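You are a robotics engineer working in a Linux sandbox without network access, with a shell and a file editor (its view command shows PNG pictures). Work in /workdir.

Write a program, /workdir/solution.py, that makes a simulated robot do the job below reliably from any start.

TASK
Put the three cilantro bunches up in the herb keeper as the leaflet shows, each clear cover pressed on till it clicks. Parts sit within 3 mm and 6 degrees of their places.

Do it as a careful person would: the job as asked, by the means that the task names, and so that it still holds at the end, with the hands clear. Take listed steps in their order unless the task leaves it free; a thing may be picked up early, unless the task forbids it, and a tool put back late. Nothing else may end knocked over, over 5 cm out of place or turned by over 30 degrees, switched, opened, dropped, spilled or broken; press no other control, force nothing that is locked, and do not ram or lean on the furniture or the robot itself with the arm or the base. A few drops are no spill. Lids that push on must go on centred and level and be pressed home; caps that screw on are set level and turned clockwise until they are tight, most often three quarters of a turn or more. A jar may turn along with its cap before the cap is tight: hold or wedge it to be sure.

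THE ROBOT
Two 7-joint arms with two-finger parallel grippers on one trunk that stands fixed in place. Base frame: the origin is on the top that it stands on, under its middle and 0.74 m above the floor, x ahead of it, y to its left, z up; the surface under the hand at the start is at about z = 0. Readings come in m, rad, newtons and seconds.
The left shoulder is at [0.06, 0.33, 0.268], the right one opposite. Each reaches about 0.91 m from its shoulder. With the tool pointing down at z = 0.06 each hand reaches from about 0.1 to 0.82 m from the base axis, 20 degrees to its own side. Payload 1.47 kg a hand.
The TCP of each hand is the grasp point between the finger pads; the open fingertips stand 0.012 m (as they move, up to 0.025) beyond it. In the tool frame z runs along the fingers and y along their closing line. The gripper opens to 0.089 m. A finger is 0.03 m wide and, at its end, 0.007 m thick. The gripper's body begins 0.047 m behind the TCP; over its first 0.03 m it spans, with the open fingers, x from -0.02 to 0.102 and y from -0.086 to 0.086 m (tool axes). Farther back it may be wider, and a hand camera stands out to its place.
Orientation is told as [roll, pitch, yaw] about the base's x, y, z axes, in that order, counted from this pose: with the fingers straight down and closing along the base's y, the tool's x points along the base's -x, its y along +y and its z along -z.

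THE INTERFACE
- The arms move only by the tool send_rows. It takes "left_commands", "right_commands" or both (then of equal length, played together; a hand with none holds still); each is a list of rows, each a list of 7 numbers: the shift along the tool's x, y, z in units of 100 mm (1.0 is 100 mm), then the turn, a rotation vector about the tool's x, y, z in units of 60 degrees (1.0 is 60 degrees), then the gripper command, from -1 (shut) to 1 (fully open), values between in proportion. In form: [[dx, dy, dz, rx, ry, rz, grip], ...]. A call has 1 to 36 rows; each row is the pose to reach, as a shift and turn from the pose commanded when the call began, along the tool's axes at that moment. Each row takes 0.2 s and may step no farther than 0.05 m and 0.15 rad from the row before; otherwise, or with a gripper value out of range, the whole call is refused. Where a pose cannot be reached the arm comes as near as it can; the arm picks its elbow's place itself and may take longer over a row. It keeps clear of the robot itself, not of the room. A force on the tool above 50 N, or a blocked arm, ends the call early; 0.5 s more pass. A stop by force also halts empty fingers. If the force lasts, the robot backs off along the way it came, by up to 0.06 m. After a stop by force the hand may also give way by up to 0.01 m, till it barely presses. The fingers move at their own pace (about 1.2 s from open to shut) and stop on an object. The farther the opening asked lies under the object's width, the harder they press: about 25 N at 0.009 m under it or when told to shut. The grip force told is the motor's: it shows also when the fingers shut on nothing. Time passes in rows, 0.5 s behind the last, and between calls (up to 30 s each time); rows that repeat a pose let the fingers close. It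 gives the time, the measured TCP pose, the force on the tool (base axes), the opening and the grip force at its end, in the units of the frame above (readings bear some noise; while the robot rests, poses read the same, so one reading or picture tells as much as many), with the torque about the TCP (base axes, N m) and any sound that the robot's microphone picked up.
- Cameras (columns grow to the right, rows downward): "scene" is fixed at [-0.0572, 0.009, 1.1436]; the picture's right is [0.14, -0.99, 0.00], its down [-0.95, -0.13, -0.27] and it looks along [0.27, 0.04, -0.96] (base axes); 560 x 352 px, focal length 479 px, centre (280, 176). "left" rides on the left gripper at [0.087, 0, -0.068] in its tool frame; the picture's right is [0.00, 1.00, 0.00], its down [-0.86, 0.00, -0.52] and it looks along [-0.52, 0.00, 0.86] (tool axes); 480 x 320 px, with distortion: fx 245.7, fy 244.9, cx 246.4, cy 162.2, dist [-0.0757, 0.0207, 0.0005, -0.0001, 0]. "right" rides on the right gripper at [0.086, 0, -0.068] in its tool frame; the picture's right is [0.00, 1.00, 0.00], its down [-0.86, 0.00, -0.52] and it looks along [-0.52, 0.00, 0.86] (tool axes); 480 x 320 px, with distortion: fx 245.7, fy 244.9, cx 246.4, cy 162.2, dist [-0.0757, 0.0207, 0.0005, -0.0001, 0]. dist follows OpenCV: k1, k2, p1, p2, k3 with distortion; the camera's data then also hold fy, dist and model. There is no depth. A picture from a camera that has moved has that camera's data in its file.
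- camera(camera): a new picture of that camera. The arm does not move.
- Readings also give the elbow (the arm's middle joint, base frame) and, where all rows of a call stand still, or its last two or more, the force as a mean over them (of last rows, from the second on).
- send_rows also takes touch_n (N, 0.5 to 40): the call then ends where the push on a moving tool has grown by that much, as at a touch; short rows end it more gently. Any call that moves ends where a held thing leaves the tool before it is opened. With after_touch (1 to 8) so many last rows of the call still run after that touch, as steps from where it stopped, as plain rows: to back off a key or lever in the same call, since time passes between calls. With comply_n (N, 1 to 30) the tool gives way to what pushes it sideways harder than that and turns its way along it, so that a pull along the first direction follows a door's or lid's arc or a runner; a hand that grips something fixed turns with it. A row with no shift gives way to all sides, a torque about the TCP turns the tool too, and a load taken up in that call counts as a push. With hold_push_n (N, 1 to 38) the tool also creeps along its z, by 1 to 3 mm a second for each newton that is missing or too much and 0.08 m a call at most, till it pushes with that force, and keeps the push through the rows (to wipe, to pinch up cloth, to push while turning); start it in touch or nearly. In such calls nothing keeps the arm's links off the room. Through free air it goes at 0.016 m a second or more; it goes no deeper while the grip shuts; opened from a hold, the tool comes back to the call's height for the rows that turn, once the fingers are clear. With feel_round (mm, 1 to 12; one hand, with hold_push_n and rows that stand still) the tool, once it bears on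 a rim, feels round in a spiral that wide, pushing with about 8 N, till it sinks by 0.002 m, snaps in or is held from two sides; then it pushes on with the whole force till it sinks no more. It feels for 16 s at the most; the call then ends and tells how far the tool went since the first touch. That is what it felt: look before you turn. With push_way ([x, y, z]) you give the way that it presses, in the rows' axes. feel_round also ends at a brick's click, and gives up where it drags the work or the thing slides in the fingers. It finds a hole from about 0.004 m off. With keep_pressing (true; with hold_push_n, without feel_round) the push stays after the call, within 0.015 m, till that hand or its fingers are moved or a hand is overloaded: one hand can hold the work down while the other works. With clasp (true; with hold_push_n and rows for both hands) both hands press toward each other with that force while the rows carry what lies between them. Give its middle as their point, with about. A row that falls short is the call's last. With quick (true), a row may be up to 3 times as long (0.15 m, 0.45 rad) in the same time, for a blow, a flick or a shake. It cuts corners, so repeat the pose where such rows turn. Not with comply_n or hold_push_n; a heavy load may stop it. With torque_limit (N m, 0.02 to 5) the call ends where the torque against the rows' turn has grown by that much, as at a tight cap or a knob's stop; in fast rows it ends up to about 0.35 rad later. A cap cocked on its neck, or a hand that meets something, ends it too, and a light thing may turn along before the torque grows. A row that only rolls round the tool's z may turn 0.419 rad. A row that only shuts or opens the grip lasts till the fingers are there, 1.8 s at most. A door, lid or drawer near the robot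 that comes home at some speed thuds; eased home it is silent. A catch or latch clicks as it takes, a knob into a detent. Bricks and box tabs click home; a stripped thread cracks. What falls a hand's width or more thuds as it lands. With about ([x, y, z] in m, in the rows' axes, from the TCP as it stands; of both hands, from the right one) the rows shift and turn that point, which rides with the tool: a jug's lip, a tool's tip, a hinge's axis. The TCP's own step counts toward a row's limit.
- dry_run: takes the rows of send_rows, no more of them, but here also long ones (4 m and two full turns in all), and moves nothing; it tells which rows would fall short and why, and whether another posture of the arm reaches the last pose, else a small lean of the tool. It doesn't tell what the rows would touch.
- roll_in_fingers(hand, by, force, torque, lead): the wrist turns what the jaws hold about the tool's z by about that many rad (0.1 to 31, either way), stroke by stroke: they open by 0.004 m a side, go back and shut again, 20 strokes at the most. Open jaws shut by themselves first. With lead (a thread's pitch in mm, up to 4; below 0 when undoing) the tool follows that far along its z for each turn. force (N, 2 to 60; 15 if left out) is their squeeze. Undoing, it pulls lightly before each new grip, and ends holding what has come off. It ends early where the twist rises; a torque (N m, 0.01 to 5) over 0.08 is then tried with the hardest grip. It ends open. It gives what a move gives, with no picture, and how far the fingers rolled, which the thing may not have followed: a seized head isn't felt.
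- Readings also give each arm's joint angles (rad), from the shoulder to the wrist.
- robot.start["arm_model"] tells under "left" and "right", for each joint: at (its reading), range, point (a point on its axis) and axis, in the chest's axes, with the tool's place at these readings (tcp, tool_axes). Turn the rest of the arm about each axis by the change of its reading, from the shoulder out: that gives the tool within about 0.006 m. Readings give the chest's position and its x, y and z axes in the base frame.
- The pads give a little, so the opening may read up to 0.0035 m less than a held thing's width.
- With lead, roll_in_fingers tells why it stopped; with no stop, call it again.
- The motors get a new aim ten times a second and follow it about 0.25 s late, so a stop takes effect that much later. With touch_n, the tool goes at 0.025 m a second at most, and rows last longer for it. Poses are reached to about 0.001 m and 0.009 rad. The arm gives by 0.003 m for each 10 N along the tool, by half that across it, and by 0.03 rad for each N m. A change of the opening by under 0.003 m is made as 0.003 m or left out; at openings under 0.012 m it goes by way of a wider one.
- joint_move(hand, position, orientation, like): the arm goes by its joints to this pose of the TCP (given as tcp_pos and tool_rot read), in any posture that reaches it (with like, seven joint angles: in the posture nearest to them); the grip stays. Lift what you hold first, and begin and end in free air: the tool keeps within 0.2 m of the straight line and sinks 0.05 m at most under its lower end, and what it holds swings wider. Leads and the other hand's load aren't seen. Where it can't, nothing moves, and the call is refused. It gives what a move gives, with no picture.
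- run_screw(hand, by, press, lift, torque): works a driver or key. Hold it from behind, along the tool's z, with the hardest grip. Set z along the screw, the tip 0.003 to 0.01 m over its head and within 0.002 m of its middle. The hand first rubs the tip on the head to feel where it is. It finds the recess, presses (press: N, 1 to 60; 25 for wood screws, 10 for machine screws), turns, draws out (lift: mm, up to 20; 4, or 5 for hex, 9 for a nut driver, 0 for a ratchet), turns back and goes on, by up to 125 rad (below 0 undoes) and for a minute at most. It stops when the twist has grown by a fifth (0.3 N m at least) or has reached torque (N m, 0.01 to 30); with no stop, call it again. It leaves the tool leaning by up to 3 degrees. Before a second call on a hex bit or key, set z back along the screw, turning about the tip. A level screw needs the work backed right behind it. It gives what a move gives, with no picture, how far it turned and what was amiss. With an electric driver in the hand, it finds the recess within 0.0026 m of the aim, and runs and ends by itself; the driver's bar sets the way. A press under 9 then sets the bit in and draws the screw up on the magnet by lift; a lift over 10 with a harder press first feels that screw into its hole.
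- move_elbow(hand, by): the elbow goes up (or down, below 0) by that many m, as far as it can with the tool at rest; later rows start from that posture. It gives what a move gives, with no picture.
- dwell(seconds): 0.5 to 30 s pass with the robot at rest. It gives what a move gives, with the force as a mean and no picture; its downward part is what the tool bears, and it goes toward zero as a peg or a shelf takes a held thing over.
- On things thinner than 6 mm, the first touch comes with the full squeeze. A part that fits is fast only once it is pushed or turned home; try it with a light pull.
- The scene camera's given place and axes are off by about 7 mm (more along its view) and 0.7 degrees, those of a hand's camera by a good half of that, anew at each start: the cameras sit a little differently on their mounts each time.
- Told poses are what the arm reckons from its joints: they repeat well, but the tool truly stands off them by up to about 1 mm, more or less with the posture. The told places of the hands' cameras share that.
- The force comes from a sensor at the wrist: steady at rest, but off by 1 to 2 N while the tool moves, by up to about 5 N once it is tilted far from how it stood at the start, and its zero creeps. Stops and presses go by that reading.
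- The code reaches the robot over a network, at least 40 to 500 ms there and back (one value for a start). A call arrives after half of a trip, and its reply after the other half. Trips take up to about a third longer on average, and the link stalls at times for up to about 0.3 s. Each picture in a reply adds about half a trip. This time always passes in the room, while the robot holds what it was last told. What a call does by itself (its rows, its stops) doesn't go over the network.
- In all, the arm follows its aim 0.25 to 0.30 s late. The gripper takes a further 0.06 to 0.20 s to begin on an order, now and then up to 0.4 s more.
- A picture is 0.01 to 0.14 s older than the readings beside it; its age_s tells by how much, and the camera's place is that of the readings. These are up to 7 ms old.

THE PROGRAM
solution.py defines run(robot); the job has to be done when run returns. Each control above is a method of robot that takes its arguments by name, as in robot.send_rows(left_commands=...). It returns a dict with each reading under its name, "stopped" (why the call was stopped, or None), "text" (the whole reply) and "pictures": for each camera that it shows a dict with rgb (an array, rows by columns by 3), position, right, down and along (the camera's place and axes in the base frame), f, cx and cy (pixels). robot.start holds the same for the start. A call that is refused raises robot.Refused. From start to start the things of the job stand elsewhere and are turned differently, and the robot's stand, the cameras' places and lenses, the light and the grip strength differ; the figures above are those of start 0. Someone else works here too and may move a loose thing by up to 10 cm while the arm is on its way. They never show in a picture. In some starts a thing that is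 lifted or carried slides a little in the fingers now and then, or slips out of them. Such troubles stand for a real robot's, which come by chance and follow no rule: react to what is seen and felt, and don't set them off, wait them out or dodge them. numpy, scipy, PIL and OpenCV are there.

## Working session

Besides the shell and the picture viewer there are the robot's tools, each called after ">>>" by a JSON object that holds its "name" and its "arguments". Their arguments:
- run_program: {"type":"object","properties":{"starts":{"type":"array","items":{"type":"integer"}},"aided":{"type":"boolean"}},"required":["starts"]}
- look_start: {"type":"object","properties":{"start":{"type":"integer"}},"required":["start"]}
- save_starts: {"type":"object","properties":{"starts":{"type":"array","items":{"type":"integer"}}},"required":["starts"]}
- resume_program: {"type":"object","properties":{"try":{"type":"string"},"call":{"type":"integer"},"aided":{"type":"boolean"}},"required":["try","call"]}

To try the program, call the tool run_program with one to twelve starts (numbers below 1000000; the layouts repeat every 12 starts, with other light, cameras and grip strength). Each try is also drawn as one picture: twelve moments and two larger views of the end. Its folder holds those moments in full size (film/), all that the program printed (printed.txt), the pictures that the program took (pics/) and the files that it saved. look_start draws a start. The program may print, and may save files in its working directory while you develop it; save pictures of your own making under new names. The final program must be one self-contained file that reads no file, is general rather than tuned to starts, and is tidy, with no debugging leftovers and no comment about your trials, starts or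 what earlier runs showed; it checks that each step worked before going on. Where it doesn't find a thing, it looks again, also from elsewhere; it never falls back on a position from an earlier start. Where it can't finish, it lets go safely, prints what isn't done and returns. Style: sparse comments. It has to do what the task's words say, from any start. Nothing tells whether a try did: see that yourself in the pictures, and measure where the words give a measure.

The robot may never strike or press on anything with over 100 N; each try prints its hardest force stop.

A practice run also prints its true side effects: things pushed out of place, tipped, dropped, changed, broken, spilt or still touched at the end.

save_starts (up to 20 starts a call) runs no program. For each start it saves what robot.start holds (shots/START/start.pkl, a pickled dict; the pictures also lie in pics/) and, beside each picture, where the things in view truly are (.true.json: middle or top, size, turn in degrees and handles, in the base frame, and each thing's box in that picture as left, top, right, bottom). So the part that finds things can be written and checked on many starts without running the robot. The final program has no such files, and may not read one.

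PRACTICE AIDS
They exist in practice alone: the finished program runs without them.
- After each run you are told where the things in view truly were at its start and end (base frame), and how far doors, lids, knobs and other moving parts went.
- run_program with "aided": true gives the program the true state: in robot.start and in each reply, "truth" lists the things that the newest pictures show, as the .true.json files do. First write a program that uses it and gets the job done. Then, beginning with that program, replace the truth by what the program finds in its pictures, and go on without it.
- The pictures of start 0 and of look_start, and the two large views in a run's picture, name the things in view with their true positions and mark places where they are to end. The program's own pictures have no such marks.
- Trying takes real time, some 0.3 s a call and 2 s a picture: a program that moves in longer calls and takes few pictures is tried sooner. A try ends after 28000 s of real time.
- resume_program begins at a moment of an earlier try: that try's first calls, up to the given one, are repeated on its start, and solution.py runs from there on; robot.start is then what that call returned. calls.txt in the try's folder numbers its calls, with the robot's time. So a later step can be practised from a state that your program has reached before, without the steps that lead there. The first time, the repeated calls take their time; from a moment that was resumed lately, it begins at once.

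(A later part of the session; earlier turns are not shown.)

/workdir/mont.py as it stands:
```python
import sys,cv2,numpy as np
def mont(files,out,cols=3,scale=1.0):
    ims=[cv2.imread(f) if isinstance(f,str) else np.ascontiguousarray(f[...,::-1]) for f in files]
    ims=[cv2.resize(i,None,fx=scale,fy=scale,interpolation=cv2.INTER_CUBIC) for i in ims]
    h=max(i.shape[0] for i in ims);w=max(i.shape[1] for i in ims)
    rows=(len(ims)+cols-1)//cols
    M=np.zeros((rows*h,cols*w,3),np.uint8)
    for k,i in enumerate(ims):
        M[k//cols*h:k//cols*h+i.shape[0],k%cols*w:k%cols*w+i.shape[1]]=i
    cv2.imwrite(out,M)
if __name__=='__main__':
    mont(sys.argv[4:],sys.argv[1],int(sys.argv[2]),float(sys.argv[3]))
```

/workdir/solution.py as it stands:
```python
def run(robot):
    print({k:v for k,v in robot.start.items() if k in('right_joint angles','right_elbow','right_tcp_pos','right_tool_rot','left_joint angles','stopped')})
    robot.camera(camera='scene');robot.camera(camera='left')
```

```bash
cd /workdir; ls; wc -l src/*.py dev_tail.py dev.py; cat mk.sh lg.sh
```

```text
__pycache__
cposes.pkl
dev.py
dev_tail.py
dev_world.py
e1.py
e2.py
e3.py
e4.py
exp1.py
k0.py
kin0.py
kin1.py
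lg.sh
lib0.py
log.txt
mk.sh
mont.py
o1.txt
o2.txt
ov.py
parts0.pkl
parts1.pkl
parts2.pkl
parts5.pkl
parts7.pkl
parts8.pkl
pics
poses.pkl
prof.py
rect.py
runs
shots
solution.py
src
src_v1
start0
t.py
t2.py
t3.py
v
   76 src/a_head.py
  270 src/b_kin.py
  117 src/c_arm.py
  212 src/d_view.py
  161 src/e_keeper.py
  269 src/f_shapes.py
  223 src/g_plan.py
  108 src/h_scene.py
  406 src/i_job.py
   53 dev_tail.py
   44 dev.py
 1939 total
#!/bin/sh
cd /workdir; cat src/*.py dev_tail.py $1 > solution.py; python3 -m py_compile solution.py
#!/bin/bash
# lg.sh run from-pattern
sed -n "/${2:-keeper}/,\$p" runs/$1/log.txt | grep -v "^  pic\|^travel\|^confirm\|^let go" | sed 's/left joints allow.*//; s/right joints allow.*//; s/the force on the tool changed by as much as was asked; the commanded pose now lies on the row.s line, as far along as the tool got/TOUCH/; s/base \[\[.*//' | cut -c1-${3:-260}
```

```bash
cd /workdir; cat src/a_head.py src/b_kin.py src/c_arm.py
```

```text
"""Puts three cilantro bunches up in the herb keeper: cups, stem holders, bunches, covers."""
import heapq
from functools import lru_cache

import cv2
import numpy as np
from scipy import ndimage
from scipy.spatial.transform import Rotation

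X, Y, Z = np.eye(3)
DOWN = np.diag([-1.0, 1.0, -1.0])
MIRROR = np.diag([1.0, -1.0, 1.0])
SIDES = ("left", "right")


class Trouble(Exception):
    """A step did not work out; near is where to look for what it was about."""

    def __init__(self, message, near=None):
        super().__init__(message)
        self.near = near


def norm(v):
    return np.sqrt(np.einsum("...i,...i", v, v))


def unit(v):
    return v / np.maximum(norm(v), 1e-12)[..., None]


def turn(rotvec):
    return Rotation.from_rotvec(rotvec).as_matrix()


def rotvec(R):
    return Rotation.from_matrix(R).as_rotvec()


def axis_turn(angle, i, j):
    angle = np.asarray(angle, float)
    R = np.zeros(angle.shape + (3, 3))
    R[..., 3 - i - j, 3 - i - j] = 1
    R[..., i, i] = R[..., j, j] = np.cos(angle)
    R[..., j, i] = np.sin(angle)
    R[..., i, j] = -R[..., j, i]
    return R


def rot_z(angle):
    return axis_turn(angle, 0, 1)


def rot_y(angle):
    return axis_turn(angle, 2, 0)


def heading(angle):
    return np.stack([np.cos(angle), np.sin(angle), 0 * angle], -1)


def angle_between(a, b):
    return np.arccos(np.clip((a * b).sum(-1), -1, 1))


def swing(a, b):
    """The shortest turn that takes direction a to b."""
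    return turn(unit(np.cross(a, b)) * angle_between(a, b))


def frame_about(axis, x=None):
    """Axes (as columns) whose z is the given one and whose x is near the given one."""
    x = unit(np.cross(Z if abs(axis[2]) < 0.7 else X, axis) if x is None else x - (x @ axis) * axis)
    return np.stack([x, np.cross(axis, x), axis], -1)


# ---------------------------------------------------------------- arm model

SHOULDER = np.array([0.06, -0.33, 0.268])
LINK_STEPS = np.array([[0, 0, 0], [0, 0, 0], [0, 0, .293], [.0525, 0, 0], [-.0775, 0, .3425],
                       [0, 0, 0], [-.076, 0, .097]])
TOOL_LENGTH = 0.1498
TOOL_TURN = np.diag([-1.0, -1.0, 1.0])
JOINT_LOW = np.array([-3.054, -2.024, -3.054, -0.052, -3.054, -1.658, -3.054])
JOINT_HIGH = np.array([3.054, 2.059, 3.054, 3.159, 3.054, 3.106, 3.054])
FULL_OPENING = 0.0888
LOWEST_ELBOW = 0.34  # the controller lifts an elbow that is asked to be lower
LINK_CAPSULES = [  # frame, ends, radius; of the right arm, the left one is its mirror image
    (0, (0, 0, -.22), (0, 0, -.10), .052), (0, (0, -.015, -.03), (0, .07, 0), .053),
    (1, (0, .07, .05), (0, .07, .125), .05), (1, (0, 0, .12), (0, 0, .19), .05),
    (2, (.025, .01, -.05), (.0525, .015, 0), .049), (2, (.0525, -.025, 0), (.0525, -.065, 0), .05),
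    (3, (-.04, -.068, .04), (-.0775, -.068, .075), .047), (3, (-.0775, -.005, .075), (-.0775, 0, .19), .045),
    (4, (0, -.03, -.125), (0, -.06, -.04), .037),
    (5, (0, -.055, 0), (0, .015, 0), .043), (5, (-.076, 0, -.022), (-.076, 0, .09), .043)]


def capsule_balls(a, b, radius, step):
    count = int(np.ceil(norm(np.subtract(b, a)) / step)) + 1
    return np.c_[np.linspace(a, b, count), np.full(count, radius)]


LINK_BALLS = np.vstack([capsule_balls(a, b, r, 0.042) for _, a, b, r in LINK_CAPSULES])
LINK_FRAME = np.concatenate([[f] * len(capsule_balls(a, b, r, 0.042)) for f, a, b, r in LINK_CAPSULES])


def finger_tip(opening):
    """How far the fingertips stand beyond the TCP."""
    return np.sqrt(0.055 ** 2 - (0.0355 - (FULL_OPENING - opening) / 2) ** 2) - 0.030


@lru_cache(maxsize=256)
def hand_balls(opening, fine=False):
    """Balls (x, y, z, radius) in the tool frame that cover fingers, body and camera."""
    tip = finger_tip(opening)
    if fine:
        finger = [(x, r, -back, r) for back, r in ((.004, .004), (.012, .004), (.02, .0045), (.03, .006))
                  for x in np.linspace(r - .015, .015 - r, 4)]
        finger += [(x, out, -back, r) for out, back, r in ((.01, .041, .01), (.018, .051, .01), (.026, .061, .011))
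                   for x in (-.006, .006)]
    else:
        finger = [(x, .004, -back, .009) for back in (.007, .025) for x in (-.008, .008)]
        finger += [(0, .012, -.043, .016), (0, .024, -.059, .017)]
    finger = np.array(finger) + [0, opening / 2, tip, 0]
    knuckle = [(0, opening / 4 + .034, -.065, .017), (0, .04, -.088, .02), (0, .02, -.068, .021)]
    half = np.vstack([finger, knuckle])
    body = [(0, 0, -.068, .021), (0, 0, -.1, .038), (0, 0, -.13, .041), (.045, 0, -.112, .012), (.066, 0, -.092, .012),
            (.088, -.008, -.066, .019), (.088, .008, -.066, .019)]
    return np.vstack([half, half * [1, -1, 1, 1], body])


def link_frames(side, q):
    """Origins and axes of the seven links and of the tool, for any number of postures."""
    q = np.asarray(q, float)
    origin, R = SHOULDER + np.zeros(q.shape[:-1] + (3,)), np.eye(3)
    origins, axes = [], []
    for j in range(7):
        origin = origin + R @ LINK_STEPS[j]
        R = R @ (rot_y if j % 2 else rot_z)(q[..., j])
        origins.append(origin)
        axes.append(R)
    origins = np.stack(origins + [origin + R[..., 2] * TOOL_LENGTH], -2)
    axes = np.stack(axes + [R @ TOOL_TURN], -3)
    if side == "left":
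        return origins @ MIRROR, MIRROR @ axes @ MIRROR
    return origins, axes


def tool_pose(side, q):
    origins, axes = link_frames(side, q)
    return origins[..., 7, :], axes[..., 7, :, :]


def link_points(side, origins, axes):
    local = LINK_BALLS[:, :3] @ (MIRROR if side == "left" else np.eye(3))
    return origins[..., LINK_FRAME, :] + (axes[..., LINK_FRAME, :, :] * local[:, None, :]).sum(-1)


def tool_points(p, R, balls):
    return p[..., None, :] + balls[:, :3] @ np.swapaxes(R, -1, -2)


def within_limits(q, margin):
    return ((q > JOINT_LOW + margin) & (q < JOINT_HIGH - margin)).all(-1)


def all_postures(side, p, R, steps=48):
    """Closed-form solutions for a tool pose, over a sweep of the last joint."""
    if side == "left":
        p, R = p @ MIRROR, MIRROR @ R @ MIRROR
    q7 = np.linspace(-2.85, 2.85, steps)
    R6 = R @ TOOL_TURN @ rot_z(-q7)
    wrist = p - TOOL_LENGTH * R[:, 2] - R6 @ LINK_STEPS[6] - SHOULDER
    reach, way = norm(wrist), unit(wrist)
    upper, fore = LINK_STEPS[2] + LINK_STEPS[3], LINK_STEPS[4]
    found = []
    with np.errstate(invalid="ignore", divide="ignore"):
        bend = (reach ** 2 - upper @ upper - fore @ fore) / (2 * norm(upper) * norm(fore))
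        q4 = angle_between(unit(upper), unit(fore)) + np.arccos(bend)
        along = (upper[0] * np.sin(q4) + upper[2] * np.cos(q4) + fore[2]) / reach
        lean = (R6[..., 1] * way).sum(-1)
        u = R6[..., 1] - lean[:, None] * way
        a = -along * lean / norm(u)
        b = np.sqrt(1 - along ** 2 - a ** 2)
        for swivel in (1, -1):
            z4 = along[:, None] * way + a[:, None] * unit(u) + swivel * b[:, None] * np.cross(way, unit(u))
            y4 = unit(np.cross(way, z4))
            R4 = np.stack([np.cross(y4, z4), y4, z4], -1)
            S, W = R4 @ rot_y(-q4), np.swapaxes(R4, 1, 2) @ R6
            q5 = np.arctan2(-W[:, 0, 1], W[:, 1, 1])
            q6 = (np.arctan2(-W[:, 2, 0], W[:, 2, 2]) + 2.4) % (2 * np.pi) - 2.4
            for s in (1, -1):
                found.append(np.stack([np.arctan2(s * S[:, 1, 2], s * S[:, 0, 2]), s * np.arccos(S[:, 2, 2]),
                                       np.arctan2(s * S[:, 2, 1], -s * S[:, 2, 0]), q4, q5, q6, q7], -1))
    found = np.vstack(found)
    return found[within_limits(found, 0.18)]


def jacobian(side, origins, axes):
    spin = np.stack([axes[..., j, :, 1] if j % 2 else axes[..., j, :, 2] * (-1 if side == "left" else 1)
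                     for j in range(7)], -2)
    shift = np.cross(spin, origins[..., 7:, :] - origins[..., :7, :])
    return np.swapaxes(np.concatenate([shift, 0.3 * spin], -1), -1, -2)


def follow(side, q, p, R):
    """The postures that the arm slides into from q when rows take the tool to a nearby pose; nan if none."""
    q = np.array(q, float)
    for _ in range(14):
        origins, axes = link_frames(side, q)
        miss = np.concatenate([p - origins[..., 7, :], 0.3 * rotvec(R @ np.swapaxes(axes[..., 7, :, :], -1, -2))], -1)
        size = norm(miss)[..., None]
        if size.max() < 2e-4:
            break
        J = jacobian(side, origins, axes)
        step = miss * np.minimum(1, 0.025 / np.maximum(size, 1e-9))
        Jt = np.swapaxes(J, -1, -2)
        q += (Jt @ np.linalg.solve(J @ Jt + 1e-4 * np.eye(6), step[..., None]))[..., 0]
    return np.where(size < 1e-3, q, np.nan)


def self_gap(links, hand, radii):
    """Least gap between parts of one arm that can meet."""
    def gap(a, ra, b, rb):
        square = (a * a).sum(-1)[..., :, None] + (b * b).sum(-1)[..., None, :] - 2 * a @ np.swapaxes(b, -1, -2)
        return (np.sqrt(np.maximum(square, 0)) - ra[:, None] - rb).min((-1, -2))

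    def group(low, high):
        pick = (LINK_FRAME >= low) & (LINK_FRAME <= high)
        return links[..., pick, :], LINK_BALLS[pick, 3]

    return np.minimum(gap(*group(0, 1), *group(4, 5)), gap(*group(0, 3), hand, radii))


# ---------------------------------------------------------------- obstacles

def corner_distance(a, b):
    """Signed distance from a body, given those from two of its faces that meet at a right angle."""
    return np.sqrt(np.maximum(a, 0) ** 2 + np.maximum(b, 0) ** 2) + np.minimum(np.maximum(a, b), 0)


class Box:
    def __init__(self, centre, R, half):
        self.centre, self.R, self.half = np.array(centre, float), R, np.array(half, float)

    def distance(self, points):
        out = np.abs((points - self.centre) @ self.R) - self.half
        deepest = np.maximum(np.maximum(out[..., 0], out[..., 1]), out[..., 2])
        return norm(np.maximum(out, 0)) + np.minimum(deepest, 0)


class Rod:
    """A cylinder with flat ends."""

    def __init__(self, a, b, radius):
        a, b = np.array(a, float), np.array(b, float)
        self.centre, self.axis, self.half, self.radius = (a + b) / 2, unit(b - a), norm(b - a) / 2, radius

    def distance(self, points):
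        d = points - self.centre
        along = d @ self.axis
        side = np.sqrt(np.maximum(np.einsum("...i,...i", d, d) - along ** 2, 0)) - self.radius
        return corner_distance(side, np.abs(along) - self.half)


class Balls:
    def __init__(self, centres, radii):
        self.centres, self.radii = centres, radii

    def distance(self, points):
        square = (points * points).sum(-1)[..., None] + (self.centres ** 2).sum(-1) - 2 * points @ self.centres.T
        return (np.sqrt(np.maximum(square, 0)) - self.radii).min(-1)


def clearance(obstacles, points, radii):
    gap = np.full(points.shape[:-2], 1.0)
    for obstacle in obstacles:
        gap = np.minimum(gap, (obstacle.distance(points) - radii).min(-1))
    return gap


class Space:
    """What one arm, with its hand as given by balls, has to keep clear of."""

    def __init__(self, side, obstacles, balls):
        self.side, self.obstacles, self.balls = side, obstacles, balls

    def gaps(self, q):
        """Clearance of the links (also from the arm itself) and of the hand."""
        origins, axes = link_frames(self.side, q)
        links = link_points(self.side, origins, axes)
        hand = tool_points(origins[..., 7, :], axes[..., 7, :, :], self.balls)
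        moving = slice(4, None)
        arm = np.minimum(clearance(self.obstacles, links[..., moving, :], LINK_BALLS[moving, 3]),
                         self_gap(links, hand, self.balls[:, 3]) - 0.028)
        arm = np.minimum(arm, origins[..., 3, 2] - LOWEST_ELBOW)
        return arm, clearance(self.obstacles, hand, self.balls[:, 3])

    def gap(self, q):
        return np.minimum(*self.gaps(q))

    def passable(self, a, b, margin):
        """Whether the straight way in joint space is free; near its ends it may be as tight as they are."""
        share = np.linspace(0, 1, int(np.abs(b - a).max() / 0.035) + 3)
        gap = self.gap(a + share[:, None] * (b - a))
        length = np.abs(b - a).max()
        ends = np.minimum(gap[0] - 0.002 + 0.04 * length * share, gap[-1] - 0.002 + 0.04 * length * (1 - share))
        return bool((gap >= np.minimum(margin, ends)).all())

    def route(self, start, goal, margin=0.022):
        """Postures to pass on a free way from start to goal, or None."""
        if self.passable(start, goal, margin):
            return [goal]
        rng = np.random.default_rng(0)
        trees = [[(start, None)], [(goal, None)]]
        for spread in (0.25, 0.4, 0.6, 0.9, 1.3):
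            trial = start + rng.uniform(-0.1, 1.1, (150, 1)) * (goal - start) + rng.normal(0, spread, (150, 7))
            trial = trial[within_limits(trial, 0.2)]
            trial = trial[self.gap(trial) > margin]
            for q in trial[np.argsort(norm(trial - start) + norm(trial - goal))][:45]:
                joined = []
                for tree in trees:
                    near = np.argsort([norm(node[0] - q) for node in tree])[:2]
                    parent = next((tree[i] for i in near if self.passable(tree[i][0], q, margin)), None)
                    if parent is not None:
                        tree.append((q, parent))
                        joined.append(tree[-1])
                if len(joined) == 2:
                    return self.shorten(self.branch(joined[0])[::-1] + self.branch(joined[1])[1:], margin)
        return None

    @staticmethod
    def branch(node):
        postures = []
        while node is not None:
            postures.append(node[0])
            node = node[1]
        return postures

    def shorten(self, way, margin):
        kept, i = [], 0
        while i < len(way) - 1:
            i = next((j for j in range(len(way) - 1, i + 1, -1) if self.passable(way[i], way[j], margin)), i + 1)
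            kept.append(way[i])
        return kept


# ---------------------------------------------------------------- moving an arm

class Arm:
    def __init__(self, robot, side):
        self.robot, self.side, self.outward = robot, side, 1 if side == "left" else -1
        self.grip = None
        self.read(robot.start)
        self.aim = (self.p, self.R)
        self.asked = self.opening
        self.lens = Lens(robot.start["pictures"][side], self.p, self.R)

    def read(self, reply):
        self.reply = reply
        self.p = np.array(reply[self.side + "_tcp_pos"])
        self.R = Rotation.from_euler("xyz", reply[self.side + "_tool_rot"]).as_matrix() @ DOWN
        self.q = np.array(reply[self.side + "_joint angles"])
        self.opening = reply[self.side + "_opening"]
        self.force = np.array(reply[self.side + "_contact_force"])
        self.squeeze = reply[self.side + "_grasp_force"]
        if self.grip and self.opening < self.asked + 0.001:
            lost, self.grip, self.aim = self.grip.part(self.p, self.R), None, (self.p, self.R)
            raise Trouble(f"the {lost.kind.name} slipped out of the fingers", lost.centre)
        return reply

    def balls(self, fine=False):
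        return np.vstack([hand_balls(self.opening, fine)] + ([self.grip.load()] if self.grip else []))

    def picture(self):
        return self.robot.camera(camera=self.side)["pictures"][self.side]

    def links(self, q=None):
        return np.c_[link_points(self.side, *link_frames(self.side, self.q if q is None else q)), LINK_BALLS[:, 3]]

    def body(self, q=None):
        """The arm with what it holds as an obstacle, as it stands or in the given posture."""
        links, hand = self.links(q), self.balls()
        centres = tool_points(*tool_pose(self.side, self.q if q is None else q), hand)
        return Balls(np.vstack([links[:, :3], centres]), np.r_[links[:, 3], hand[:, 3]] + 0.01)

    def send(self, rows, **options):
        grip = float(np.clip(2 * self.asked / FULL_OPENING - 1, -1, 1))
        rows = [[*map(float, row), grip] for row in rows]
        try:
            return self.read(self.robot.send_rows(**{self.side + "_commands": rows}, **options))
        except self.robot.Refused as refusal:
            raise Trouble(f"a move was refused: {refusal}") from refusal

    def move(self, p, R=None, step=0.03, **options):
        """A straight move of the tool; returns why it stopped, if it did."""
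        p0, R0 = self.aim
        R = R0 if R is None else R
        shift, spin = (p - p0) @ R0, rotvec(R0.T @ R)
        count = int(np.clip(np.ceil(max(norm(shift) / step, norm(spin) / 0.1)), 1, 36))
        row = np.r_[shift * 10, spin * 3 / np.pi]
        stopped = self.send([row * k / count for k in range(1, count + 1)], **options)["stopped"]
        self.aim = (self.p, self.R) if stopped or set(options) - {"touch_n"} else (p, R)
        return stopped

    def creep(self, p, R=None):
        """Goes slowly to p, or till something is felt; returns how far above p the tool ends."""
        for stop in np.linspace(self.aim[0], p, int(norm(p - self.aim[0]) / 0.05) + 2)[1:]:
            if self.move(stop, R, step=0.0015, touch_n=3.5):
                break
        return self.p[2] - p[2]

    def push_down(self, force, rows=10, **options):
        """Presses straight down; returns whether that made a click."""
        reply = self.send(np.zeros((rows, 6)), hold_push_n=force, push_way=(-Z @ self.R).tolist(), **options)
        self.aim = (self.p, self.R)
        log("push", force, options, self.p, self.force, reply["text"])
        return "click" in reply["text"]

    def set_opening(self, opening):
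        self.asked = float(np.clip(opening, 0, FULL_OPENING))
        self.send([np.zeros(6)])

    def shut_on(self, grip):
        """Closes the fingers on a part; if it isn't between them, opens them again and returns False."""
        opening, kind = self.asked, grip.held.kind
        self.set_opening(grip.width + 0.006)
        self.set_opening(grip.width - kind.pinch)
        log("shut", self.opening, self.squeeze, self.force)
        if not self.asked + 0.0012 < self.opening < grip.width + 0.004:
            self.set_opening(opening)
            return False
        self.grip = grip
        return True

    def let_go(self, put):
        """Opens the fingers and draws them back."""
        self.grip = None
        self.set_opening(put.opening)
        self.move(self.p + put.end - put.p, step=0.015)

    def joint_step(self, q):
        p, R = tool_pose(self.side, q)
        angles = Rotation.from_matrix(R @ DOWN.T).as_euler("xyz")
        self.read(self.robot.joint_move(hand=self.side, position=p.tolist(), orientation=angles.tolist(),
                                        like=q.tolist()))
        self.aim = (self.p, self.R) if self.reply["stopped"] else (p, R)
        if self.reply["stopped"]:
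            raise Trouble("the arm was stopped on its way: " + self.reply["stopped"], self.p)

    def joint_line(self, q, depth=0):
        """Goes straight in joint space, in pieces that are short enough for joint_move; False if it is refused."""
        way = tool_pose(self.side, np.linspace(self.q, q, 15))[0]
        bow = norm(np.cross(way - way[0], unit(way[-1] - way[0]))).max()
        stray = max(bow, norm(way - (way[0] + way[-1]) / 2).max() - norm(way[-1] - way[0]) / 2)
        if depth >= 4 or (stray < 0.15 and way[:, 2].min() > way[[0, -1], 2].min() - 0.035):
            try:
                self.joint_step(q)
                return True
            except self.robot.Refused:
                log("refused", depth, self.q, q)
        return depth < 4 and self.joint_line((self.q + q) / 2, depth + 1) and self.joint_line(q, depth + 1)
```

```bash
cd /workdir; cat src/d_view.py src/e_keeper.py
```

```text
# ---------------------------------------------------------------- pictures

def ramp(value, low, high):
    return np.clip((value - low) / (high - low), 0, 1).astype(np.float32)


def sample(image, uv):
    """Values of an image at any array of pixel places; 0 outside."""
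    flat = uv.reshape(-1, 2).astype(np.float32)
    padded = np.zeros((len(flat) // 512 + 1, 512, 2), np.float32)
    padded.reshape(-1, 2)[:len(flat)] = flat
    values = cv2.remap(image, padded, None, cv2.INTER_LINEAR)
    return values.reshape((-1,) + image.shape[2:])[:len(flat)].reshape(uv.shape[:-1] + image.shape[2:])


def camera_pose(picture):
    axes = np.stack([picture["right"], picture["down"], picture["along"]], -1)
    return np.array(picture["position"], float), Rotation.from_matrix(axes).as_matrix()


class Lens:
    """A camera's told place on the tool at p, R, with its errors (place, turn, focal length) and its white."""

    def __init__(self, picture, p=np.zeros(3), R=np.eye(3)):
        eye, axes = camera_pose(picture)
        self.at, self.axes = (eye - p) @ R, R.T @ axes
        self.fix, self.white = np.zeros(7), np.ones(3)

    def tool_pose(self, eye, target, down):
        """The tool pose that has the camera at eye and the target a little above the picture's middle."""
        along = unit(target - eye)
        right = unit(np.cross(down, along))
        R = np.stack([right, np.cross(along, right), along], -1) @ turn(-0.12 * X) @ self.axes.T
        return eye - R @ self.at, R


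class View:
    """A picture with its camera, and maps of the colours that tell the things apart."""

    def __init__(self, picture, lens):
        self.told_eye, self.told_axes = camera_pose(picture)
        self.R = self.told_axes @ lens.axes.T
        self.p = self.told_eye - self.R @ lens.at
        self.told_focal = np.array([picture["f"], picture.get("fy") or picture["f"]])
        self.centre = np.array([picture["cx"], picture["cy"]]) - 0.5
        self.dist = picture["dist"] if picture.get("dist") is not None else np.zeros(5)
        self.raw = picture["rgb"].astype(np.float32)
        self.open = np.zeros(self.raw.shape[:2], np.float32)
        self.open[2:-2, 2:-2] = 1
        self.set_lens(lens.fix)
        self.set_white(lens.white)

    def set_lens(self, fix):
        self.eye = self.told_eye + self.told_axes @ fix[:3]
        self.axes = self.told_axes @ turn(fix[3:6])
        self.focal = self.told_focal * (1 + fix[6])

    def set_white(self, white):
        rgb = self.raw / np.float32(white)
        self.rgb = cv2.GaussianBlur(rgb * np.float32(90 / np.median(rgb[..., 1])), (0, 0), 0.6)
        r, g, b = cv2.split(np.log(cv2.GaussianBlur(rgb, (0, 0), 0.7) + 3))
        self.greenness, self.blueness = g - r, b - r
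        self.green = ramp(g - r, -0.1, 0.2) * ramp(g - b, 0.05, 0.2)
        self.emerald = self.green * ramp(b - r, -0.45, -0.15)
        self.leafy = self.green * ramp(g - b, 0.45, 0.75)
        self.pale = ramp(b - r, -0.42, -0.18) * (1 - ramp(g - r, 0.08, 0.2))
        self.ruddy = ramp(r - g, 0.2, 0.5)
        disc = cv2.getStructuringElement(cv2.MORPH_ELLIPSE, (19, 19))
        leafy = cv2.dilate(self.green * ramp(g - b, 0.75, 0.95), np.ones((5, 5)))
        self.ring = ramp(cv2.morphologyEx(g - r, cv2.MORPH_TOPHAT, disc), 0.07, 0.4) * ramp(g - b, 0, 0.1) * (1 - leafy)
        self.band = ramp(r - g, 0.3, 0.7) * cv2.morphologyEx(self.green, cv2.MORPH_CLOSE, disc)

    def project(self, points):
        local = (points - self.eye.astype(points.dtype)) @ self.axes.astype(points.dtype)
        depth = np.maximum(local[..., 2], 1e-3)
        x, y = np.clip(local[..., 0] / depth, -2, 2), np.clip(local[..., 1] / depth, -2, 2)
        k1, k2, p1, p2, k3 = self.dist
        r2 = x * x + y * y
        gain = 1 + r2 * (k1 + r2 * (k2 + r2 * k3))
        bent = np.stack([x * gain + 2 * p1 * x * y + p2 * (r2 + 2 * x * x),
                         y * gain + p1 * (r2 + 2 * y * y) + 2 * p2 * x * y], -1)
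        return bent * self.focal + self.centre

    def sees(self, points):
        return sample(self.open, self.project(points)) > 0.99

    def paint(self, image, corners, value, grow=0):
        """Fills the part of an image that a convex body covers."""
        corners = corners[(corners - self.eye) @ self.axes[:, 2] > 0.005]
        if len(corners) > 2:
            hull = cv2.convexHull(np.round(self.project(corners)).astype(np.int32))
            cv2.fillConvexPoly(image, hull, value)
            if grow:
                cv2.polylines(image, [hull], True, value, 2 * grow)

    def hide_fingers(self, opening):
        for pieces in (((0, 0, .008), (.04, 0, .015)), ((.036, 0, .03), (.06, -.004, .05))):
            corners = np.array([(x, opening / 2 + y, finger_tip(opening) - back)
                                for back, *ys in pieces for y in ys for x in (-.015, .015)])
            for mirror in (np.eye(3), MIRROR):
                self.paint(self.open, self.p + corners @ mirror @ self.R.T, 0, 1)
        return self

    def hide_balls(self, balls, distance):
        """Hides what those balls cover that are nearer than the distance."""
        for centre, radius in zip(balls[:, :3], balls[:, 3]):
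            ray = centre - self.eye
            if 1.2 * radius < norm(ray) < distance and unit(ray) @ self.axes[:, 2] > 0.35:
                self.paint(self.open, centre + circle(radius, 0, 10)[0] @ frame_about(unit(ray)).T, 0)

    def normals(self, points, tangents):
        uv = self.project(points)
        run = self.project(points + 1e-4 * tangents) - uv
        return uv, unit(np.stack([run[..., 1], -run[..., 0]], -1))

    def find_edges(self, image, uv, normal, reach, signed):
        """Offset along the normal, and strength, of the best edge near each place."""
        offsets = np.arange(-reach - 1.5, reach + 1.6, 0.5)
        across = uv[:, None] + offsets[:, None] * normal[:, None]
        aside = np.stack([-normal[:, 1], normal[:, 0]], -1)[:, None]
        strip = sum(sample(image, across + k * aside) for k in (-1, 0, 1)) / 3
        slope = (strip[:, :-3] - strip[:, 3:]) / 1.5
        slope = np.maximum(slope, 0) if signed else norm(slope) if slope.ndim == 3 else np.abs(slope)
        offsets = offsets[:-3] + 0.75
        peak = (slope[:, 1:-1] >= slope[:, :-2]) & (slope[:, 1:-1] >= slope[:, 2:])
        best = (slope[:, 1:-1] * peak * np.exp(-0.5 * (offsets[1:-1] / reach) ** 2)).argmax(1) + 1
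        rows = np.arange(len(uv))
        before, top, after = (slope[rows, best + k] for k in (-1, 0, 1))
        nudge = np.clip((after - before) / np.maximum(2 * (2 * top - before - after), 1e-6), -1, 1)
        usable = peak[rows, best - 1] & (sample(self.open, across[:, [0, len(offsets) // 2, -1]]).min(1) > 0.99)
        return offsets[best] + 0.5 * nudge, top * usable


def fit_edges(model, x, spread, stages, prior=None):
    """Moves the parameters x till the model's edges lie on those of the pictures.

    model.edges(x, channel) lists (view, local points, local tangents); model.place(x, view, local) puts them in the
    base frame. A stage is (channel, reach in pixels). Returns x and the share of the edges that were met."""
    x, prior, met = np.array(x, float), np.array(x if prior is None else prior, float), 0.0
    for channel, reach in stages:
        found, count = [], 0
        for view, points, tangents in model.edges(x, channel):
            world = model.place(x, view, points)
            uv, normal = view.normals(world, (model.place(x, view, points + 1e-3 * tangents) - world) * 1e3)
            shown = sample(view.open, uv) > 0.99
            count += shown.sum()
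            if shown.any():
                offset, strength = view.find_edges(getattr(view, channel), uv[shown], normal[shown], reach,
                                                   signed=channel != "rgb")
                weight = np.minimum(strength / EDGE_STRENGTH[channel], 1) ** 2
                found.append((view, points[shown], normal[shown], uv[shown] + offset[:, None] * normal[shown], weight))
        if count < 12:
            return x, 0.0
        weight = np.concatenate([f[4] for f in found])

        def misses(x):
            return np.concatenate([((v.project(model.place(x, v, p)) - at) * n).sum(-1) for v, p, n, at, _ in found])

        miss = misses(x)
        J = np.stack([(misses(x + 0.01 * step) - miss) * 100 for step in np.diag(spread)], -1)
        move, scale = np.zeros(len(x)), max(0.3 * reach, 0.45)
        for _ in range(5):
            w = weight / (1 + ((miss + J @ move) / scale) ** 2) / (2 * scale) ** 2
            move = np.linalg.solve(J.T * w @ J + np.eye(len(x)), -J.T @ (w * miss) - (x - prior) / spread)
        x = x + move * spread
        met = float((weight * np.exp(-0.5 * ((miss + J @ move) / 0.7) ** 2)).sum() / count)
    return x, met


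EDGE_STRENGTH = {"rgb": 5.0, "green": 0.15, "emerald": 0.15, "pale": 0.12, "ring": 0.1, "greenness": 0.045}


def circle(radius, height, count):
    around = heading(np.linspace(0, 2 * np.pi, count, endpoint=False))
    return around * radius + height * Z, np.cross(Z, around)


def line(a, b, count):
    return np.linspace(a, b, count + 2)[1:-1], np.tile(unit(np.subtract(b, a)), (count, 1))


def joined(curves):
    return tuple(map(np.concatenate, zip(*curves)))


def grid(*ticks):
    return np.stack(np.meshgrid(*ticks, indexing="ij"), -1).reshape(-1, len(ticks))


def plan_view(view, image, xs, ys, height):
    """An image as seen from straight above on a level plane, and where the view shows that plane."""
    uv = view.project(grid(xs, ys, [height]).astype(np.float32).reshape(len(xs), len(ys), 3))
    return sample(image, uv), sample(view.open, uv)


def probe(views, low, high, step, patterns):
    """How well each pattern fits the pictures at each place of a level grid.

    A pattern lists (colour map, points, weight). Returns the places and the scores, a row for each pattern."""
    pad = int(max(np.abs(points[:, :2]).max() for pattern in patterns for _, points, _ in pattern) / step) + 1
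    xs, ys = (np.arange(low[k] - pad * step, high[k] + (pad + 0.5) * step, step) for k in (0, 1))
    layers, scores = {}, np.zeros((len(patterns), len(xs) - 2 * pad, len(ys) - 2 * pad), np.float32)
    for score, pattern in zip(scores, patterns):
        for channel, points, weight in pattern:
            for i, j, k in np.round(points / step).astype(int):
                if (channel, k) not in layers:
                    plans = np.array([plan_view(v, getattr(v, channel), xs, ys, k * step) for v in views])
                    layers[channel, k] = plans.prod(1).sum(0) / (plans[:, 1].sum(0) + 0.4)
                score += layers[channel, k][pad + i:, pad + j:][:score.shape[0], :score.shape[1]] * weight / len(points)
    return grid(xs[pad:-pad], ys[pad:-pad], [0.0]), scores.reshape(len(patterns), -1)


# ---------------------------------------------------------------- the keeper base

BASE_HALF = np.array([0.045, 0.13, 0.016])
BASE_TOP = 0.032
SOCKET_STEP = 0.085
SOCKET_RADIUS = 0.025


class Keeper:
    """The base, given by x, y and yaw."""

    def __init__(self, pose):
        self.pose = np.array(pose, float)

    @property
    def centre(self):
        return np.r_[self.pose[:2], 0.0]

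    def socket(self, slot):
        return self.centre + rot_z(self.pose[2]) @ Y * SOCKET_STEP * (1 - slot)

    def box(self):
        return Box(self.centre + BASE_HALF[2] * Z, rot_z(self.pose[2]), BASE_HALF)

    def refit(self, views, empty_slots, reaches=(3, 2, 1.5), spread=0.0015):
        """The base as these views show it, and how well they do."""
        x, met = fit_edges(KeeperFit(views, slots=empty_slots), np.r_[self.pose, 0],
                           np.array([1, 1, 4, 1]) * spread, [("rgb", reach) for reach in reaches])
        log("base from here", (x - np.r_[self.pose, 0]) * 1000, met)
        return Keeper(x[:3]), met

    def white(self, views):
        spots = np.array([(i, j, BASE_TOP) for i in (-0.035, 0.035) for j in np.linspace(-0.11, 0.11, 12)])
        spots = spots @ rot_z(self.pose[2]).T + self.centre
        colour = np.median(np.vstack([sample(v.raw, v.project(spots[v.sees(spots)])) for v in views]), 0)
        return colour / colour[1]


class KeeperFit:
    """Edges of the base and of the open fingers. Parameters: the base's pose and z, then the camera's errors."""

    def __init__(self, views, finger_views=(), slots=range(3)):
        self.views, self.finger_views = list(views), list(finger_views)
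        corners = np.array([(1, 1), (-1, 1), (-1, -1), (1, -1), (1, 1)]) * (BASE_HALF[:2] - 0.0003)
        corners = np.c_[corners, np.full(5, BASE_TOP)]
        rim, around = circle(SOCKET_RADIUS, BASE_TOP, 36)
        self.base = joined([line(a, b, int(norm(b - a) / 0.006)) for a, b in zip(corners, corners[1:])]
                           + [(rim + (1 - slot) * SOCKET_STEP * Y, around) for slot in slots])
        half = joined([line((-.0149, .0449, .008), (-.0149, .0449, -.021), 12),
                       line((-.013, .0449, .0105), (.013, .0449, .0105), 10),
                       line((.0147, .0455, .0105), (.0147, .0515, .0105), 4),
                       line((.0147, .0526, .009), (.0147, .0526, -.002), 5)])
        self.fingers = joined([half, (half[0] @ MIRROR, half[1] @ MIRROR)])

    def edges(self, x, channel):
        return [(view, *self.base) for view in self.views] + [(view, *self.fingers) for view in self.finger_views]

    def place(self, x, view, local):
        if len(x) > 4:
            view.set_lens(x[4:])
        if view in self.finger_views:
            return view.p + local @ view.R.T
        return local @ rot_z(x[2]).T + [x[0], x[1], x[3]]


def calibrate(keeper, lens, pictures):
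    """Fits the base's pose and a hand camera's errors to pictures of the empty base."""
    views = [View(picture, lens).hide_fingers(FULL_OPENING) for picture in pictures]
    model = KeeperFit(views, [View(picture, lens) for picture in pictures])
    spread = np.array([.02, .02, .05, 1e-5, .004, .004, .008, .008, .008, .008, .012])
    x, met = fit_edges(model, np.r_[keeper.pose, np.zeros(8)], spread,
                       [("rgb", reach) for reach in (8, 7, 6, 5, 4, 3, 2, 1.5, 1.5)])
    log("calibrate", x, met)
    if met < 0.55:
        raise Trouble("the keeper base was not seen clearly")
    keeper.pose = x[:3]
    for view in views:
        view.set_lens(x[4:])
    lens.fix, lens.white = x[4:], keeper.white(views)


def find_keeper(view, near, reach, yaws):
    """The place of the base in one view, and how well it matched."""
    step, half = 0.004, 39
    xs, ys = (near[k] + np.arange(-reach[k] - half * step, reach[k] + (half + 1) * step, step) for k in (0, 1))
    plan = plan_view(view, np.ascontiguousarray(view.rgb[..., 2]), xs, ys, BASE_TOP)[0]
    ticks = np.arange(-half, half + 1) * step
    cells = grid(ticks, ticks, [0.0]).reshape(len(ticks), len(ticks), 3)
    best = (None, 0.0)
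    for yaw in yaws:
        local = np.abs(cells @ rot_z(yaw))
        outside = (local[..., :2] - BASE_HALF[:2]).max(-1)
        hole = np.hypot(local[..., 0], np.minimum(local[..., 1], np.abs(local[..., 1] - SOCKET_STEP))) < SOCKET_RADIUS
        model = cv2.GaussianBlur(np.float32((outside < 0) - 0.5 * hole), (0, 0), 0.8)
        match = cv2.matchTemplate(plan, model, cv2.TM_CCOEFF_NORMED, mask=np.float32(outside < 0.018))
        match = np.where(np.abs(match) <= 1, match, 0)
        i, j = np.unravel_index(match.argmax(), match.shape)
        if match[i, j] > best[1]:
            best = (np.array([xs[i + half], ys[j + half], yaw]), float(match[i, j]))
    return best


# ---------------------------------------------------------------- the room

EASEL = np.array([0.098, 0.21, 0.265])  # half depth, half width, height
CUP_BOARD, HERB_BOARD = np.array([[0.105, 0.135, 0.01], [0.15, 0.13, 0.01]])
COUNTER_TOP = 0.16


class Sheet:
    """A flat quadrangle of known shape that stands on the table, found by a colour; its pose is x, y, yaw."""

    def __init__(self, views, corners, channel, y_range=(-0.55, 0.55)):
        self.views = views
        self.border = joined([line(a, b, 24) for a, b in zip(corners, np.roll(corners, -1, 0))])
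        rim = self.border[0][::3][self.border[0][::3, 2] < 0.15]
        outward = 0.016 * unit(rim - corners.mean(0))
        inside, outside = rim - outward, np.maximum(rim + outward, [-1, -1, 0])
        yaws = np.radians(np.arange(-36, 37, 4))
        places, scores = probe(views, (0.15, y_range[0]), (0.8, y_range[1]), 0.01,
                               [[(channel, inside @ R.T, 1), (channel, outside @ R.T, -1)] for R in rot_z(yaws)])
        k, i = np.unravel_index(scores.argmax(), scores.shape)
        self.pose, self.met = fit_edges(self, np.r_[places[i, :2], yaws[k]], np.array([.02, .02, .1]),
                                        [("rgb", reach) for reach in (10, 8, 6, 4, 3)])

    def edges(self, x, channel):
        return [(view, *self.border) for view in self.views]

    def place(self, x, view, local):
        return local @ rot_z(x[2]).T + [x[0], x[1], 0]


class Easel(Sheet):
    """The leaflet's stand: a ridge roof whose printed side faces the robot."""

    def __init__(self, views, margin):
        super().__init__(views, np.array([(-1, -1, 0), (-1, 1, 0), (0, 1, 1), (0, -1, 1)]) * EASEL, "pale")
        self.margin = margin

    def distance(self, points):
        local = np.abs((points - [*self.pose[:2], 0]) @ rot_z(self.pose[2]))
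        slope = (local[..., 0] * EASEL[2] + (local[..., 2] - EASEL[2]) * EASEL[0]) / norm(EASEL[::2])
        return corner_distance(np.maximum(slope, local[..., 2] - EASEL[2]), local[..., 1] - EASEL[1]) - self.margin


def find_board(views, half, y_range):
    board = Sheet(views, np.array([(-1, -1, 1), (-1, 1, 1), (1, 1, 1), (1, -1, 1)]) * half, "ruddy", y_range)
    log("board", board.pose, board.met)
    return Box([*board.pose[:2], 0], rot_z(board.pose[2]), half + [0.002, 0.002, 0])


def table_edge(views, outward):
    """The y at which the table's wood ends on one side."""
    xs, ys = np.arange(0.05, 0.7, 0.02), outward * np.arange(0.38, 0.75, 0.003)
    rise = 0
    for view in views:
        pale, shown = plan_view(view, view.pale, xs, ys, 0)
        rise += ((pale[:, 4:] - pale[:, :-4]) * shown[:, 4:] * shown[:, :-4]).sum(0)
    return ys[rise.argmax() + 2]
```

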